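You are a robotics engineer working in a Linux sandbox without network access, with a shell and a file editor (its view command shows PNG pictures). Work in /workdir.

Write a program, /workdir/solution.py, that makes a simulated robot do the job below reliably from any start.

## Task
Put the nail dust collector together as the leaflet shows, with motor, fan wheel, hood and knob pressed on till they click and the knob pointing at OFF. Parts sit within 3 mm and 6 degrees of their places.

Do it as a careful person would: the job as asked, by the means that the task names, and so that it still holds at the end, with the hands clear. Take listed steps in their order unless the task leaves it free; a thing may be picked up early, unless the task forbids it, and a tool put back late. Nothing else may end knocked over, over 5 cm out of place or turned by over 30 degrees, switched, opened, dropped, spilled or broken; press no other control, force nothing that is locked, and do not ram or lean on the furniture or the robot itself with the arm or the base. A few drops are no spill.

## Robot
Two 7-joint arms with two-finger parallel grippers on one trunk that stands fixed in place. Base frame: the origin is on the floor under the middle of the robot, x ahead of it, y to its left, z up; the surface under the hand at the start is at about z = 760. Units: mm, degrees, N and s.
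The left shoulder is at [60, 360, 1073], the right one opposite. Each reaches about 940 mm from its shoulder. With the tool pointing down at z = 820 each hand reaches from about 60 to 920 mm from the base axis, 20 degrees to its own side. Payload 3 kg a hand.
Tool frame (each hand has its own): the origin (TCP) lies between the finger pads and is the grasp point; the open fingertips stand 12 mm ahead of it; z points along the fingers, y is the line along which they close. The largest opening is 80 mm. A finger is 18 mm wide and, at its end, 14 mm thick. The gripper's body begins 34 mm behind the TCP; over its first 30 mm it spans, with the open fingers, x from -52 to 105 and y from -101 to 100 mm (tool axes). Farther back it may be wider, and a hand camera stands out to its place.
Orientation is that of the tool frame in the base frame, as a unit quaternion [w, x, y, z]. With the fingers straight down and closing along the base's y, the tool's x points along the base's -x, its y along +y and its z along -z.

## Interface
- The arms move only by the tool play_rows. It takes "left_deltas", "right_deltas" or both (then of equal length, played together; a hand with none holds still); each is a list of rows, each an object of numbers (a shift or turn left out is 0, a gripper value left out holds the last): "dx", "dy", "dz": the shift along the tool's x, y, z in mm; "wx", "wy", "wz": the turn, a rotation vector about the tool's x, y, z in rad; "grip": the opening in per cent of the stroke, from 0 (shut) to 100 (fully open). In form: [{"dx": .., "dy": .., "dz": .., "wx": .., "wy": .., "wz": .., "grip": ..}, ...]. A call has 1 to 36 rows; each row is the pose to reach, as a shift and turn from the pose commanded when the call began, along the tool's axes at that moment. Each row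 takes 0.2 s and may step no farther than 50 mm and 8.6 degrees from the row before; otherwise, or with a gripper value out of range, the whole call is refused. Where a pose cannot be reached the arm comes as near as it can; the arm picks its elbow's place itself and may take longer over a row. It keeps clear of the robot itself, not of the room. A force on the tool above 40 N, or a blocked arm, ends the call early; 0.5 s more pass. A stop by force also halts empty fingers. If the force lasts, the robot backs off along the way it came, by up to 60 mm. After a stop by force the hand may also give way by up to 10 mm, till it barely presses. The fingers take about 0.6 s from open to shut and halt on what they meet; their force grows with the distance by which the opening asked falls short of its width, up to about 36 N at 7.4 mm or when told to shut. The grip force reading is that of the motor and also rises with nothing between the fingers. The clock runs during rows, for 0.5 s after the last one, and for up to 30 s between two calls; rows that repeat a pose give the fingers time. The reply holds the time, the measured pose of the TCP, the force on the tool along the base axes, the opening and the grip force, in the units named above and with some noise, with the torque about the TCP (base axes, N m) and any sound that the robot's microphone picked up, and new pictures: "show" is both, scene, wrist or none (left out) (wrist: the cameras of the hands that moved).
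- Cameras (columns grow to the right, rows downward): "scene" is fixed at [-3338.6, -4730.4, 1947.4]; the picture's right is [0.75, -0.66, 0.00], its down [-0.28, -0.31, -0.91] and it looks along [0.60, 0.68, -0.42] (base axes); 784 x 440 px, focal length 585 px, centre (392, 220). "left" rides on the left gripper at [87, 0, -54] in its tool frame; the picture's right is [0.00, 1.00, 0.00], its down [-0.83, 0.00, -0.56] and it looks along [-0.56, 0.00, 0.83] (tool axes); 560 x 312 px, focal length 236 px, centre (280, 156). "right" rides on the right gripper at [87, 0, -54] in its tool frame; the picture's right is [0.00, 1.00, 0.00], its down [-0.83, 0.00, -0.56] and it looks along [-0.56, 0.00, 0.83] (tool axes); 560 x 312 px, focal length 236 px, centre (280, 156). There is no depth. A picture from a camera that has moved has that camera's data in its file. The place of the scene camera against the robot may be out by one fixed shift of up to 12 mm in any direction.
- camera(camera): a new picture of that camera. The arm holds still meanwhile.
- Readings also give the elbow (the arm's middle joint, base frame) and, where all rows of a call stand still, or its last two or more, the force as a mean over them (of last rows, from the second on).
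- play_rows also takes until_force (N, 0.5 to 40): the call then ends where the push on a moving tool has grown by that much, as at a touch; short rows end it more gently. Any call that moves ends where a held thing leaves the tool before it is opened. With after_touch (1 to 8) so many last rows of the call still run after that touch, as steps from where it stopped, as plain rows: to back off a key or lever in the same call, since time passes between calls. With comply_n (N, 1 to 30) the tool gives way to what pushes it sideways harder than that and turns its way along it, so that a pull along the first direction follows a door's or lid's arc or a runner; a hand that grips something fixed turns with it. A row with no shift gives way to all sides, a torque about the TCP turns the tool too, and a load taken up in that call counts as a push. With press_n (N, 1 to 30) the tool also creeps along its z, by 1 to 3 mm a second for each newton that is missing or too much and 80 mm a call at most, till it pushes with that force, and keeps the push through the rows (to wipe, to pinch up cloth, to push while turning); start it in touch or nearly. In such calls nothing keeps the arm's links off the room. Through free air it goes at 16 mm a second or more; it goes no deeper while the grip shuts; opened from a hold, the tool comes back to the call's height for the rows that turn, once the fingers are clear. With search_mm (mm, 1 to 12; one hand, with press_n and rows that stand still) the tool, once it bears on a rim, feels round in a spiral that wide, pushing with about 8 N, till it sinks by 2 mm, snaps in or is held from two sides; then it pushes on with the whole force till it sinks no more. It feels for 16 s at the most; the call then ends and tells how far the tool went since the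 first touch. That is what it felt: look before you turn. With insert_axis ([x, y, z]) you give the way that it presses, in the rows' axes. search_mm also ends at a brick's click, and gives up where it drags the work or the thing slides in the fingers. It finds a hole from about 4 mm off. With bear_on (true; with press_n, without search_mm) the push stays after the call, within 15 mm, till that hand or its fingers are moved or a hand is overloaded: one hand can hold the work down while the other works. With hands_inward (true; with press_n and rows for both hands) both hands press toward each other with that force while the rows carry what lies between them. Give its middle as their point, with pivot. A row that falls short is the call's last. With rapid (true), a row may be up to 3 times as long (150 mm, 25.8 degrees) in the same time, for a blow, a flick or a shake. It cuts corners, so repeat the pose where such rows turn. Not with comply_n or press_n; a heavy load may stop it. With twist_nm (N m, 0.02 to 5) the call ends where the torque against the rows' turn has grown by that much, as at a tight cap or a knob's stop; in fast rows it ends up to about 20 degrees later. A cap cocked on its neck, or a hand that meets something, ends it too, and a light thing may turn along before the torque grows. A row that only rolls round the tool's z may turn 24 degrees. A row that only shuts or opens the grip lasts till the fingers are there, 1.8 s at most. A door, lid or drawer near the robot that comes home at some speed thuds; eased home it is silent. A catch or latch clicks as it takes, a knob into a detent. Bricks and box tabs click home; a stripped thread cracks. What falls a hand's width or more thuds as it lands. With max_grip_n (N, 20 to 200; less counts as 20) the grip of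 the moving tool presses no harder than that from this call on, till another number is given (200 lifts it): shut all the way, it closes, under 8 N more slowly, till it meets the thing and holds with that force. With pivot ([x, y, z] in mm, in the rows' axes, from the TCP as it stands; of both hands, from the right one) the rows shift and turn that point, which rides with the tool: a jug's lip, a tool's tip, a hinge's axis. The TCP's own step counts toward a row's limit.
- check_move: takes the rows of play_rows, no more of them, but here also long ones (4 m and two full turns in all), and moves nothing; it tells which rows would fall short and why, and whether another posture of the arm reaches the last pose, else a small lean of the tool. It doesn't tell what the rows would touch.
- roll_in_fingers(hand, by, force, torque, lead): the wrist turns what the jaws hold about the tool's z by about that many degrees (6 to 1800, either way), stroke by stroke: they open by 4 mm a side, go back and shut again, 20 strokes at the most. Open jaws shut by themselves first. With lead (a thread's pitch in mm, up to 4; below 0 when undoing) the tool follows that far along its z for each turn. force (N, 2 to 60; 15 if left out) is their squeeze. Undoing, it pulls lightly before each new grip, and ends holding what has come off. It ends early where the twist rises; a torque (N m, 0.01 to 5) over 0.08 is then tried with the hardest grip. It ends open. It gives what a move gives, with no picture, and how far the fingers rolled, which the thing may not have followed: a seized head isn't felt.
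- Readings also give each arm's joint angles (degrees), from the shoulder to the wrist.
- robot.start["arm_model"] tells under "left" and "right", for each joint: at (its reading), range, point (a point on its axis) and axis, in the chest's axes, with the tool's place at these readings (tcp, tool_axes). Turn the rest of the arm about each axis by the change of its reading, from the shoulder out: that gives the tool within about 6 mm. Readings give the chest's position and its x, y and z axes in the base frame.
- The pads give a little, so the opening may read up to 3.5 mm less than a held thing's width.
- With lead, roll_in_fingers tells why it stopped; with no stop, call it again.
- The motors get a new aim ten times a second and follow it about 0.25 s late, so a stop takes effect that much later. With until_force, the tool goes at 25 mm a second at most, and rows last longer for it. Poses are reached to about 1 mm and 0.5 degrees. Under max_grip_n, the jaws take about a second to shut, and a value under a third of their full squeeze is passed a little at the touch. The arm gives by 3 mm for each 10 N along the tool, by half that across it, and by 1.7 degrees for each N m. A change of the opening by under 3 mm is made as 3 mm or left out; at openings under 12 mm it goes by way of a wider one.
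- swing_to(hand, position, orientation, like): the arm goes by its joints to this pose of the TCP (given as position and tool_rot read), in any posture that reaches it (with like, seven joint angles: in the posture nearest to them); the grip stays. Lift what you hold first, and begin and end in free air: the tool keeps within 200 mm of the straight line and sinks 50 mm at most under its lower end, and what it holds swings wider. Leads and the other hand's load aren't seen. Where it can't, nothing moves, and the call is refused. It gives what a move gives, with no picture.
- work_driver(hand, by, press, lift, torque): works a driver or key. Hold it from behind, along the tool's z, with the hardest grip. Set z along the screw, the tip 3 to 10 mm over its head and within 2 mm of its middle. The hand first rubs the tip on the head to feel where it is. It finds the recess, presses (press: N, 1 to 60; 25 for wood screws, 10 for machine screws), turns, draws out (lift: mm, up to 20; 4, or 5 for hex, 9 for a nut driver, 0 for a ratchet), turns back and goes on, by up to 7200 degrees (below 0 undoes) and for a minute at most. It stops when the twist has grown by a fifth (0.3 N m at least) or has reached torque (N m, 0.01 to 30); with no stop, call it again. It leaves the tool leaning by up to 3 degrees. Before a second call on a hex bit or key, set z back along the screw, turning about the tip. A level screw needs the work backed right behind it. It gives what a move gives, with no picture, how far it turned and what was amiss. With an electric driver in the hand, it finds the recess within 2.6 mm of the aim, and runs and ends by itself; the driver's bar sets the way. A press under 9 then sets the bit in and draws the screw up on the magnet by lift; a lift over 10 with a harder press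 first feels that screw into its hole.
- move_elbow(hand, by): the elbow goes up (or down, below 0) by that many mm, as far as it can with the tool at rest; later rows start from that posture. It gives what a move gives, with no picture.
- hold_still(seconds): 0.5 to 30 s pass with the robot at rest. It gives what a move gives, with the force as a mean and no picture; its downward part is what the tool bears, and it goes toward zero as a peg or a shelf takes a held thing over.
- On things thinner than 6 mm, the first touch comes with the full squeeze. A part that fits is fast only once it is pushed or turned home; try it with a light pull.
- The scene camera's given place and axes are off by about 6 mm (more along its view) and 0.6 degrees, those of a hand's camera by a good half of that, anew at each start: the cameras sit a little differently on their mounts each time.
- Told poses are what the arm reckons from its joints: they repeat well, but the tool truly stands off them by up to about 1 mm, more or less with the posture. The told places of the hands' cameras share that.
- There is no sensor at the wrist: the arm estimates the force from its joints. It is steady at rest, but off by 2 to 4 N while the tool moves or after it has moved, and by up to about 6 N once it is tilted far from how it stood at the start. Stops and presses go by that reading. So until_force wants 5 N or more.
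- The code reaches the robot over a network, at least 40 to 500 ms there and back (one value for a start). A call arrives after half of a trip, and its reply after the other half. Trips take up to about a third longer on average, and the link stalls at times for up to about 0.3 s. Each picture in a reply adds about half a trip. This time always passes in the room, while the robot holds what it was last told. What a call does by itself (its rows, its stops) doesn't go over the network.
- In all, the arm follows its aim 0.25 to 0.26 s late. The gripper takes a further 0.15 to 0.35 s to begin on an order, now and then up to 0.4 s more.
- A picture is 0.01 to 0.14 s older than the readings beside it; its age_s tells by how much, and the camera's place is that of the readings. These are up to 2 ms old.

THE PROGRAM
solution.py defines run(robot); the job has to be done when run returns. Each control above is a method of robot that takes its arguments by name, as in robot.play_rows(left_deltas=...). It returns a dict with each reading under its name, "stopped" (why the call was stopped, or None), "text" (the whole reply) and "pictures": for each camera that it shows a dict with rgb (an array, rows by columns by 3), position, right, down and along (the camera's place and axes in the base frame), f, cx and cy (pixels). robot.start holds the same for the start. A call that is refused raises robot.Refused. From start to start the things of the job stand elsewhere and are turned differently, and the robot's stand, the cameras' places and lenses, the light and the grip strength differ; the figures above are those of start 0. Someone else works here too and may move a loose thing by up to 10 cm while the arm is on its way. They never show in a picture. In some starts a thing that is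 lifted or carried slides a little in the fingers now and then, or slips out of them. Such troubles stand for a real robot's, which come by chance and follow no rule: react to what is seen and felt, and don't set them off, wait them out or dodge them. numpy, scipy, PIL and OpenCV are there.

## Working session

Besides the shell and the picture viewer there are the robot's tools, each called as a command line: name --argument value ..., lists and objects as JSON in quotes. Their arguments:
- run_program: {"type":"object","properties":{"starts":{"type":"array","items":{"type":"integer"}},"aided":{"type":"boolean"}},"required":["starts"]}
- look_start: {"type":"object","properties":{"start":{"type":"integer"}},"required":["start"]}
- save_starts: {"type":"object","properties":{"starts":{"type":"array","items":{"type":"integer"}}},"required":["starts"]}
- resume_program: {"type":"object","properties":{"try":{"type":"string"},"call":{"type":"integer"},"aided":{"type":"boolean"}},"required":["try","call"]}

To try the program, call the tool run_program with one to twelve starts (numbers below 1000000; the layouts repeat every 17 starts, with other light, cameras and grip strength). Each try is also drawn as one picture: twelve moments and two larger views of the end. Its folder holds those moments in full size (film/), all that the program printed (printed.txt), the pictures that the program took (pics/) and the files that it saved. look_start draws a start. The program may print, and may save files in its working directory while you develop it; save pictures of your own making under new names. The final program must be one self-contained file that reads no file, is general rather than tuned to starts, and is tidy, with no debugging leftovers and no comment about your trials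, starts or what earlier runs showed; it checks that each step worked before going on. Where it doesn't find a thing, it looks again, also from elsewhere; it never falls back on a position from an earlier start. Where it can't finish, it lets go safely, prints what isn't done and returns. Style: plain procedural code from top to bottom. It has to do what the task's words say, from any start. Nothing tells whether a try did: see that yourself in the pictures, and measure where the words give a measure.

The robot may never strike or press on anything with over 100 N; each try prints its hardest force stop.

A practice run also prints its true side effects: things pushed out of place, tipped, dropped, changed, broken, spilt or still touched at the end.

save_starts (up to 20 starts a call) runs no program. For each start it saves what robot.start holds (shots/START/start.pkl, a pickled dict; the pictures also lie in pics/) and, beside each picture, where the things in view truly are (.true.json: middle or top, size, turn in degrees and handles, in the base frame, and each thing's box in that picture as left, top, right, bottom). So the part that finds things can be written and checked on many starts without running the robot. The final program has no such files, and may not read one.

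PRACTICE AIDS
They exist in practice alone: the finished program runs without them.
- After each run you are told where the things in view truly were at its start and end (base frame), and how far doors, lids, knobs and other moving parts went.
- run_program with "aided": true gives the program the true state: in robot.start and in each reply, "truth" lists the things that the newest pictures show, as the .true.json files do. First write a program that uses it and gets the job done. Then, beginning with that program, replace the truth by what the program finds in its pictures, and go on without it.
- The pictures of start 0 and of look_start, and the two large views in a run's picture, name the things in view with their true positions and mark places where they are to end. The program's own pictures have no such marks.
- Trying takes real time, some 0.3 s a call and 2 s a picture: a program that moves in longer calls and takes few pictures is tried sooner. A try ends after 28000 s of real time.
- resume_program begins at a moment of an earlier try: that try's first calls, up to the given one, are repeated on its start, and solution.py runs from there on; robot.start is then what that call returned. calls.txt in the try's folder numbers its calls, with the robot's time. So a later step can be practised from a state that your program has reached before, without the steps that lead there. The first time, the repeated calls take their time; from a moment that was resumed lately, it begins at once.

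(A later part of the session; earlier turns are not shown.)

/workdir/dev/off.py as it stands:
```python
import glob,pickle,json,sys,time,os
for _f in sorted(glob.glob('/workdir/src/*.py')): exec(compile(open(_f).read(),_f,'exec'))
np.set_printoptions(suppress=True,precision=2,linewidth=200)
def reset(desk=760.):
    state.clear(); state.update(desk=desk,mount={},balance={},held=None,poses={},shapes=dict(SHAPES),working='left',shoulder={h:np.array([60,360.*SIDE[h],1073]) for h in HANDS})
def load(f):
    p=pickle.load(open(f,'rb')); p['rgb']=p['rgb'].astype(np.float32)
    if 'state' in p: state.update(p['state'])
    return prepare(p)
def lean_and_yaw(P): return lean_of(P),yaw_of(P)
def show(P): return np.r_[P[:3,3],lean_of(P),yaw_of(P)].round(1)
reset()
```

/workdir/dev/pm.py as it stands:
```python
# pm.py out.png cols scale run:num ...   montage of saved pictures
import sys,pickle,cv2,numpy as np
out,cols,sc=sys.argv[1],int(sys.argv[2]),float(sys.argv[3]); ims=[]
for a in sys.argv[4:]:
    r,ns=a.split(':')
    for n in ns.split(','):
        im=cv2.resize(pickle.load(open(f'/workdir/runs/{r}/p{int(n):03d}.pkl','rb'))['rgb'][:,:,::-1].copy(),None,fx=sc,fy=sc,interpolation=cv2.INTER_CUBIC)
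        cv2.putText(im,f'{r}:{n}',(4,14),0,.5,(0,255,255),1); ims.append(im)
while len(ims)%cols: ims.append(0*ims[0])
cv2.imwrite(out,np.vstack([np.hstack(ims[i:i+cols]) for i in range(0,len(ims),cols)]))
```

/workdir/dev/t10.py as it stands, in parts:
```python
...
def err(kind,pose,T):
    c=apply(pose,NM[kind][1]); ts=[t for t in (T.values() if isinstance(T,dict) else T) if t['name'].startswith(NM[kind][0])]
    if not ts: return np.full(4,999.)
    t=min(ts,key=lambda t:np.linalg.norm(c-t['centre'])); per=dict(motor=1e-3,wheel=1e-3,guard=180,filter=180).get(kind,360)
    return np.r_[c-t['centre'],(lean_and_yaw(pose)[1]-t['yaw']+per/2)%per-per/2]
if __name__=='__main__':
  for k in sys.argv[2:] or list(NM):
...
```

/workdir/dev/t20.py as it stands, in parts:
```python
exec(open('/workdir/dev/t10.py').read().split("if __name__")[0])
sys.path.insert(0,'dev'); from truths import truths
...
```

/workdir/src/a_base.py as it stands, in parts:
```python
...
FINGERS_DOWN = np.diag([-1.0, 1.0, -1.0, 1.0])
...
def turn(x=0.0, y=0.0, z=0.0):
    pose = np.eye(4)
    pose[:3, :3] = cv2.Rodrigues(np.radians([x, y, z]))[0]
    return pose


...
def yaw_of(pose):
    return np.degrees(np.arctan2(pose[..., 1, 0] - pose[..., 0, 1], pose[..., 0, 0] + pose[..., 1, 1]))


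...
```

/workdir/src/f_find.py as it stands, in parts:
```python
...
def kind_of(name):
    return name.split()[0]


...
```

View /workdir/out/m.png

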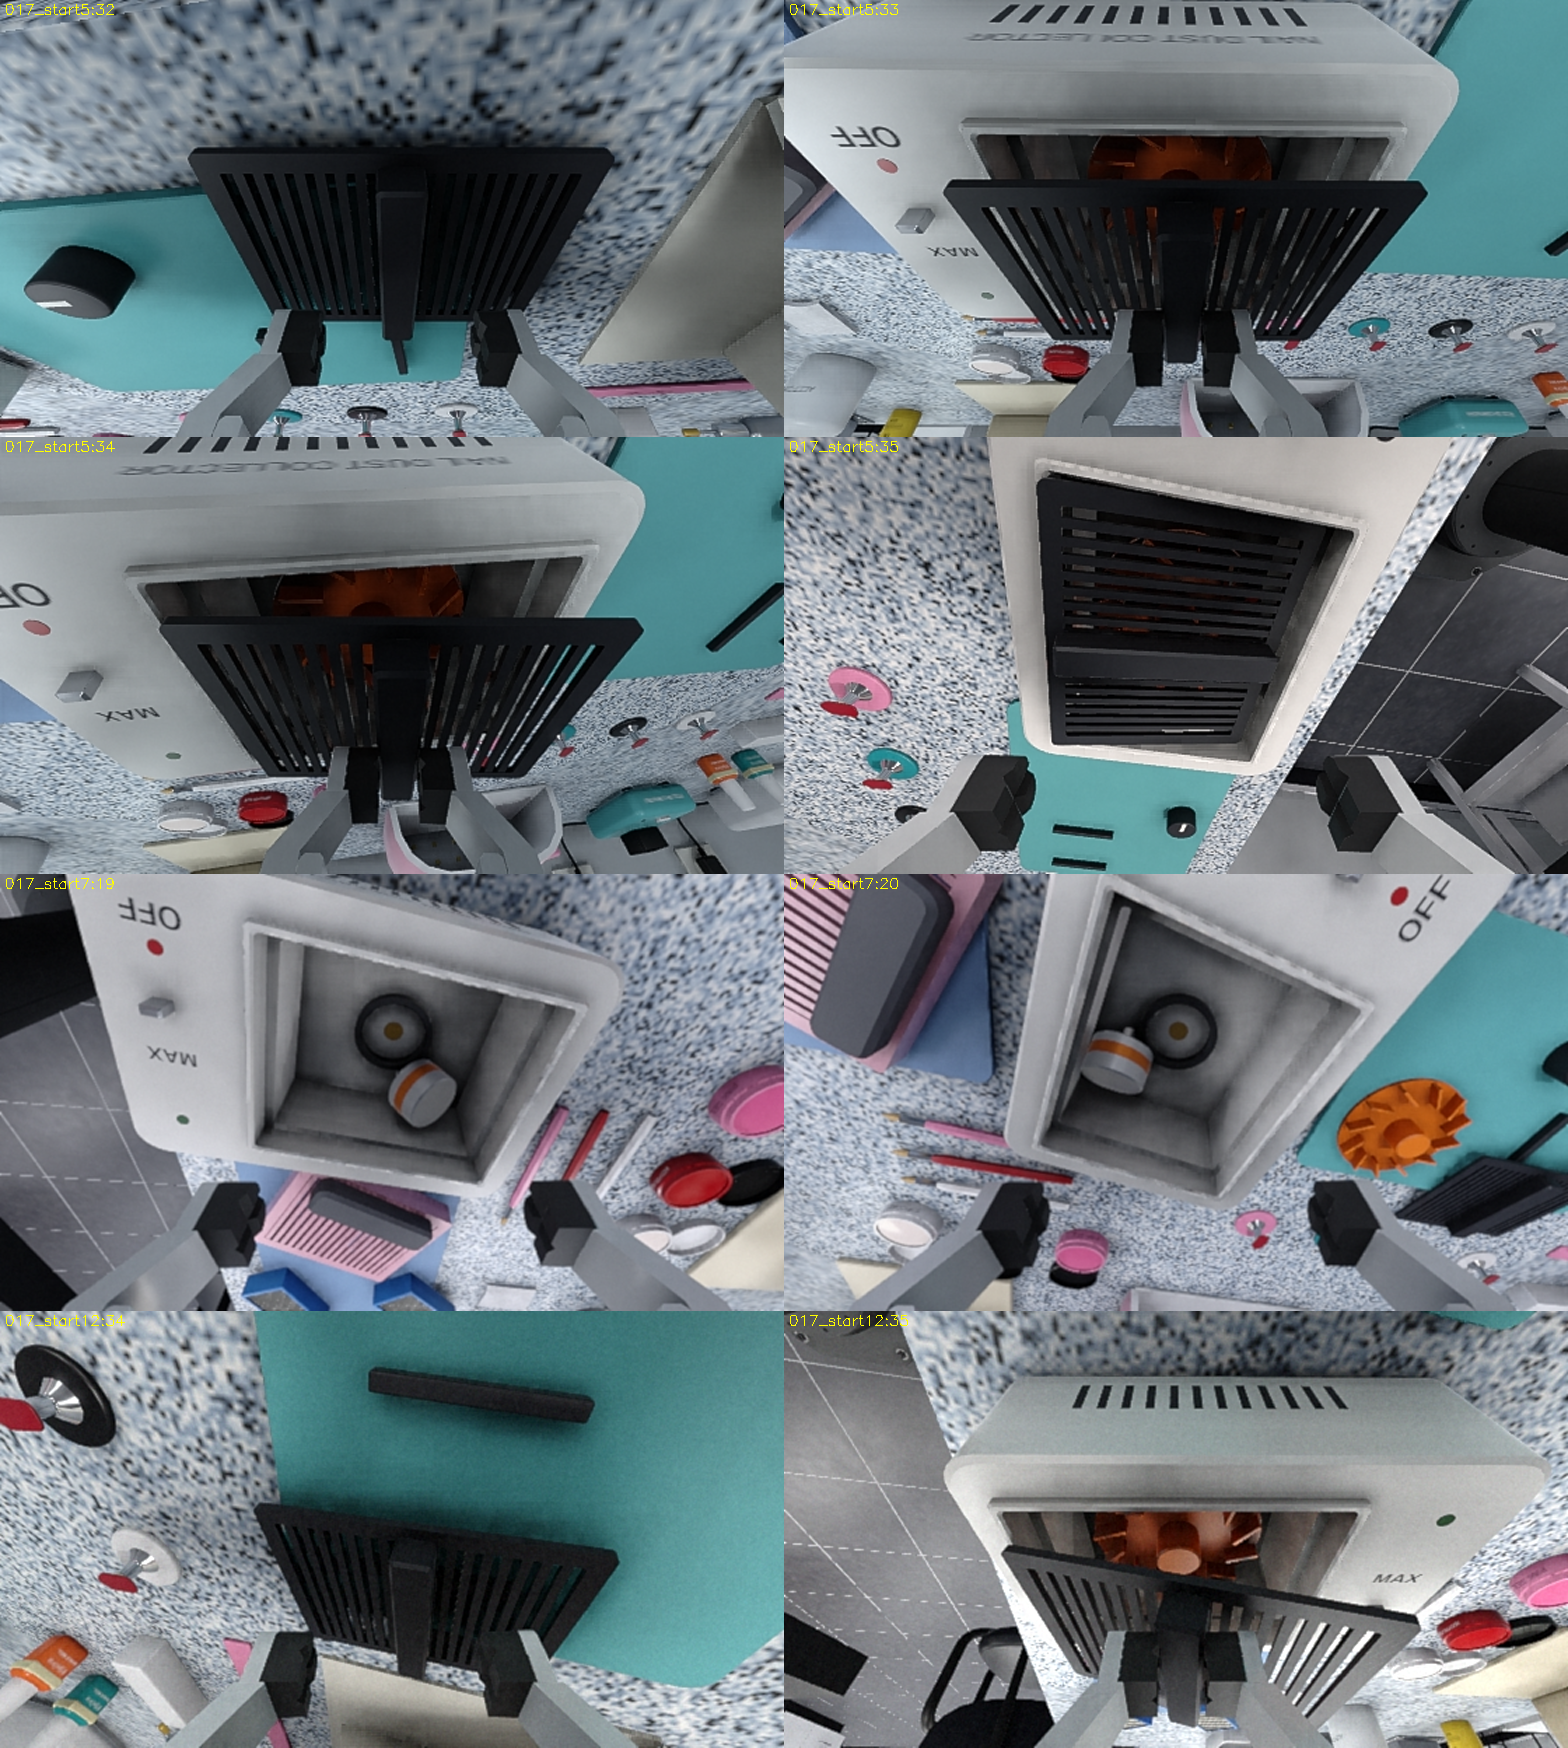

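```bash
cd /workdir && grep -H 'look_at_held pic' runs/01[567]*/log.txt | python3 -c "
import sys,re
import numpy as np
for l in sys.stdin:
    e=eval(l.split('ERR')[1].rsplit(' ',1)[0])
    if e and (max(abs(x) for x in e[:2])>2.2 or abs(e[2])>1.5 or abs(e[3])>1.5): print(l.strip().replace('/log.txt:','').replace('< look_at_held','')[5:150])
"; grep -h 'sight\|Stopped' runs/017_start8/log.txt | head -3; python3 dev/pm.py out/m.png 2 1.2 017_start8:1,2,3,4 017_start10:1,2,4,5
```

```text
016_start13     pic19 held [10.1, 0.1, 37.7, -0.7, 27.6, -68.7] ERR [0.6, -1.4, -2.1, 0.0] 0.1s
016_start13     pic20 held [10.4, 0.2, 37.7, -0.8, 27.6, -68.6] ERR [1.6, -1.1, -1.9, 0.0] 0.1s
017_start12     pic35 held [-29.6, 2.5, 32.7, -11.8, 13.3, -88.5] ERR [-0.9, -3.2, -3.1, -1.7] 0.1s
017_start13     pic44 held [-12.0, -0.1, 32.6, 0.3, 12.1, -89.7] ERR [0.9, -0.6, -1.6, 0.1] 0.1s
017_start2     pic19 held [1.3, -0.0, 38.5, 0.5, 9.3, -90.7] ERR [1.6, -1.7, -1.6, -0.0] 0.1s
017_start2     pic20 held [1.2, -0.5, 38.5, 0.5, 9.3, -90.5] ERR [1.8, -1.6, -1.7, -0.0] 0.1s
017_start3     pic68 held [-1.1, 1.9, 22.3, -6.1, -6.0, 89.7] ERR [-0.6, -0.2, 4.2, 0.3] 0.1s
017_start3     pic72 held [-0.9, -0.1, 27.1, -0.4, 0.1, -90.1] ERR [-0.6, -1.0, -1.6, -0.2] 0.1s
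017_start5     pic33 held [4.8, -2.7, 14.7, 8.3, 13.8, -89.7] ERR [-2.1, -0.5, 11.5, -1.2] 0.1s
017_start5     pic34 held [4.8, -2.7, 14.8, 8.3, 13.8, -89.5] ERR [-3.0, -1.5, 10.0, -1.8] 0.1s
> sight housing (pic1, pic2) [600.0, 0.0, 760.0] 850 least=0.35
< sight False 5.1s
  > sight housing (pic3) [446.3, 90.6, 1150.2] 550
```

View /workdir/out/m.png

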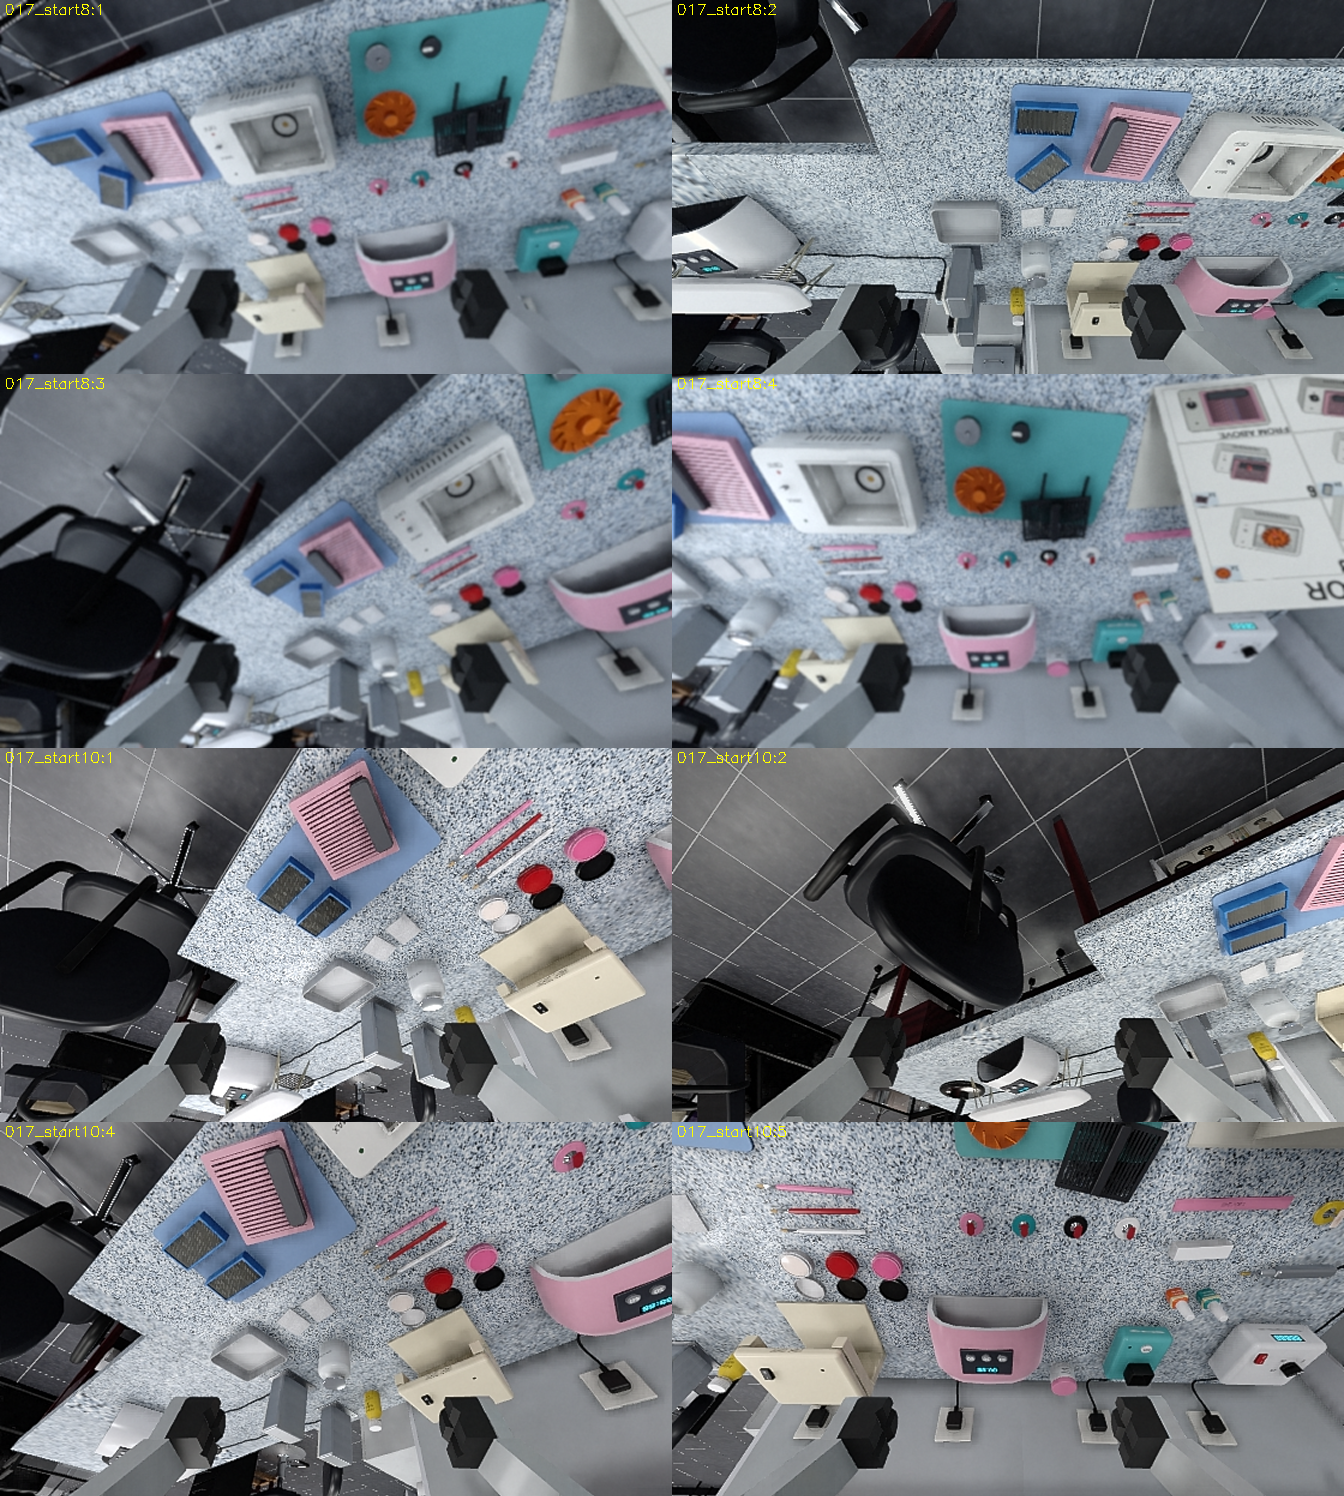

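```bash
cd /workdir && cat > dev/t21.py <<'EOF'
exec(open('/workdir/dev/t10.py').read().split("if __name__")[0])
# true in-hand offsets against the pose assumed at the grip
for d in sorted(glob.glob('runs/'+sys.argv[1])):
    last=None; out=[]
    for f in sorted(glob.glob(d+'/p*.pkl')):
        p=pickle.load(open(f,'rb')); H=p['state']['held']
        if H is None: last=None; continue
        if last is None:
            last=H[1]; e=err(kind_of(H[0]),p['tool']@last,p['truth']); yaw=yaw_of(p['tool']@FINGERS_DOWN)
            out.append('%s%d %s w%.1f'%(H[0][0],p['n'],(-turn(z=-yaw)[:3,:3]@e[:3]).round().astype(int).tolist(),p['opening']))
    print(d[5:],' '.join(out).replace(', ',','))
EOF
python3 dev/t21.py '01[567]*'; grep -A28 'pic68 ' runs/017_start3/log.txt | cut -c1-170
```

```text
015_start0 m19 [-1,1,0] w4.9 w25 [-1,0,-1] w20.3 g32 [0,0,0] w13.1 f38 [-1,0,0] w51.1 f45 [-1,0,0] w50.7 h52 [0,-1,0] w27.4 k60 [-1,0,1] w26.8 k64 [0,1,0] w26.2
016_start12 m27 [1,0,0] w5.2 m31 [0,0,1] w5.2 m40 [1,0,0] w5.2
016_start13 m19 [1,0,1] w5.1 w28 [0,-1,0] w20.4 g36 [0,0,1] w13.0
016_start3 m19 [-1,1,1] w5.1 w25 [-1,1,2] w20.4 g31 [-1,1,1] w13.1 f46 [0,0,0] w51.1 f50 [0,1,0] w51.1
016_start5 
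017_start1 m27 [0,0,1] w5.1 w34 [1,1,0] w19.8 g40 [0,0,1] w13.2 f50 [0,1,0] w51.0 f56 [0,-1,0] w51.0 h66 [0,1,0] w27.3 k72 [0,0,0] w26.7
017_start10 
017_start11 m19 [0,0,-1] w5.2 w25 [0,-1,-1] w20.2 g31 [-1,0,-3] w13.2 f37 [0,0,-3] w50.9 f43 [0,-1,0] w51.1
017_start12 m19 [0,0,0] w5.2 w27 [0,0,0] w20.0 g35 [-1,2,0] w13.3
017_start13 m26 [0,0,0] w5.2 w32 [0,0,1] w20.4 g38 [0,0,1] w13.1 f44 [0,1,1] w50.8 f51 [0,1,0] w51.0
017_start16 m20 [0,0,2] w5.3 w26 [1,0,0] w19.9 g33 [0,0,1] w13.2 f39 [-1,0,0] w51.1
017_start2 m19 [0,0,-1] w5.3 w26 [0,-1,0] w20.5 g32 [0,0,0] w12.9 f38 [0,0,1] w51.3 f45 [-1,0,1] w50.9 h51 [0,0,0] w27.4 k57 [0,0,1] w27.0
017_start3 m31 [0,1,1] w5.1 w37 [0,1,0] w20.4 g43 [-1,0,2] w13.1 f56 [0,1,0] w51.1 f60 [0,1,0] w51.1 f68 [0,0,-1] w51.2 f72 [-1,1,1] w51.1 h78 [-1,-1,0] w27.4 k84 [-2,0,1] w26.7
017_start4 m20 [-1,-1,0] w5.0 w27 [0,0,0] w19.8 g33 [-1,0,-1] w13.0 f39 [-1,0,0] w50.9 f47 [1,0,-1] w51.0 h54 [0,0,-1] w27.2 k60 [0,-1,0] w26.6
017_start5 m19 [0,-1,0] w5.3 w26 [0,-1,1] w20.1 g33 [-1,-1,-9] w12.5
017_start7 
017_start8 
      #218 pic68 right [672.1, 12.9, 824.6, -0.0, -0.2, 90.0] q [1.0, 57.0, 41.0, 83.0, -41.0, 56.0, -38.0]
      fit (pic68) moved [-0.3, 0.3, -0.0, 0.0, 0.0, -0.0] [0.41]
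      fit (pic68) moved [0.2, 1.0, 1.5, 3.5, 0.2, -1.4] [0.45]
      fit (pic68) moved [-1.2, 2.9, 1.6, 4.8, 3.7, -1.1] [0.32]
      fit (pic68) moved [-1.9, -2.1, 3.5, -4.0, 6.0, 0.9] [0.57]
      fit (pic68) moved [-2.5, 1.0, 0.9, 3.0, 8.1, -1.3] [0.41]
      fit (pic68) moved [1.2, 0.7, -0.4, 0.3, -3.6, 0.3] [0.57]
    < look_at_held pic68 held [-1.1, 1.9, 22.3, -6.1, -6.0, 89.7] ERR [-0.6, -0.2, 4.2, 0.3] 0.1s
    #219 t=458.9 play_ r n=4 p (671.60, 14.40, 807.40) F (1.60, 1.40, 3.60) w 51.20
    #220 t=460.3 play_ r n=11 until_force=6 p (671.80, 14.10, 804.30) F (1.80, 1.00, 2.50) w 51.20 STOP stopped in row 4 (right hand): the force on the tool changed by as
    > let_go right
      #221 t=461.9 play_ r n=3 p (671.30, 14.30, 804.70) F (2.90, 0.20, 2.20) w 56.20
      #222 t=463.3 play_ r n=4 p (670.90, 14.50, 826.10) F (2.80, 0.10, 1.00) w 56.20
      #223 t=464.7 play_ r n=4 p (670.70, 14.40, 907.70) F (0.70, 2.20, 1.20) w 56.20
    < let_go None 0.0s
  < set_down None 0.1s
< bring_to_seat False 2.1s
> bring_to_seat filter 2
  > plan_move filter 2
  < plan_move {cost:0.50, hand:left, grip:[0.0, 0.0, 26.5, -0.0, 0.0, -90.0], tip:[0.0, 0.0, 0.0, -0.0, 0.0, 0.0], spot:None} 0.1s
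  > measure left filter 2
    #224 t=470.2 play_ r n=24 p (377.90, -470.00, 1120.20) F (1.70, 2.20, 1.60) w 56.20
    #225 t=475.4 play_ l n=23 p (670.60, 12.20, 906.70) F (0.00, -0.90, -0.10) w 80.00
    #226 pic69 left [670.6, 12.2, 906.7, 0.1, 0.1, -94.5] q [22.0, 38.0, 10.0, 89.0, -7.0, 54.0, -61.0]
    #227 t=479.8 play_ l n=18 p (672.60, 12.90, 907.20) F (-0.50, -0.90, -0.70) w 80.00
    #228 pic70 left [672.6, 12.9, 907.2, -0.1, 0.1, 5.2] q [35.0, 38.0, -7.0, 89.0, 6.0, 54.0, 32.0]
    > settled filter (pic69, pic70) [672.3, 13.0, 782.0, 0.4, -0.0, 0.4]
    < settled (0.78, [671.3, 12.2, 773.3, 0.0, 0.0, -0.3]) 0.2s
    > sight filter 2 (pic69, pic70) [672.26, 12.98, 781.95] 240 least=0.30
    < sight True [671.3, 12.3, 773.3, 0.4, 0.3, 179.7] ERR [-0.7, -0.8, -0.7, -0.3] 0.3s
    > settled filter (pic69, pic70) [671.3, 12.3, 773.3, 0.4, 0.3, 179.7]
    < settled (0.78, [671.3, 12.2, 773.3, 0.0, 0.0, 179.7]) 0.1s
  < measure None [671.3, 12.2, 773.3, 0.0, 0.0, -0.3] ERR [-0.7, -0.8, -0.7, -0.3] 0.7s
  > plan_move filter 2
  < plan_move {cost:0.00, hand:left, grip:[0.0, 0.0, 26.5, -0.0, 0.0, -90.0], tip:[0.0, 0.0, 0.0, -0.0, 0.0, 0.0], spot:None} 0.1s
  > pick_up filter 2 {cost:0.00, hand:left, grip:[0.0, 0.0, 26.5, -0.0, 0.0, -90.0], tip:[0.0, 0.0, 0.0, -0.0, 0.0, 0.0], spot:None}
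```

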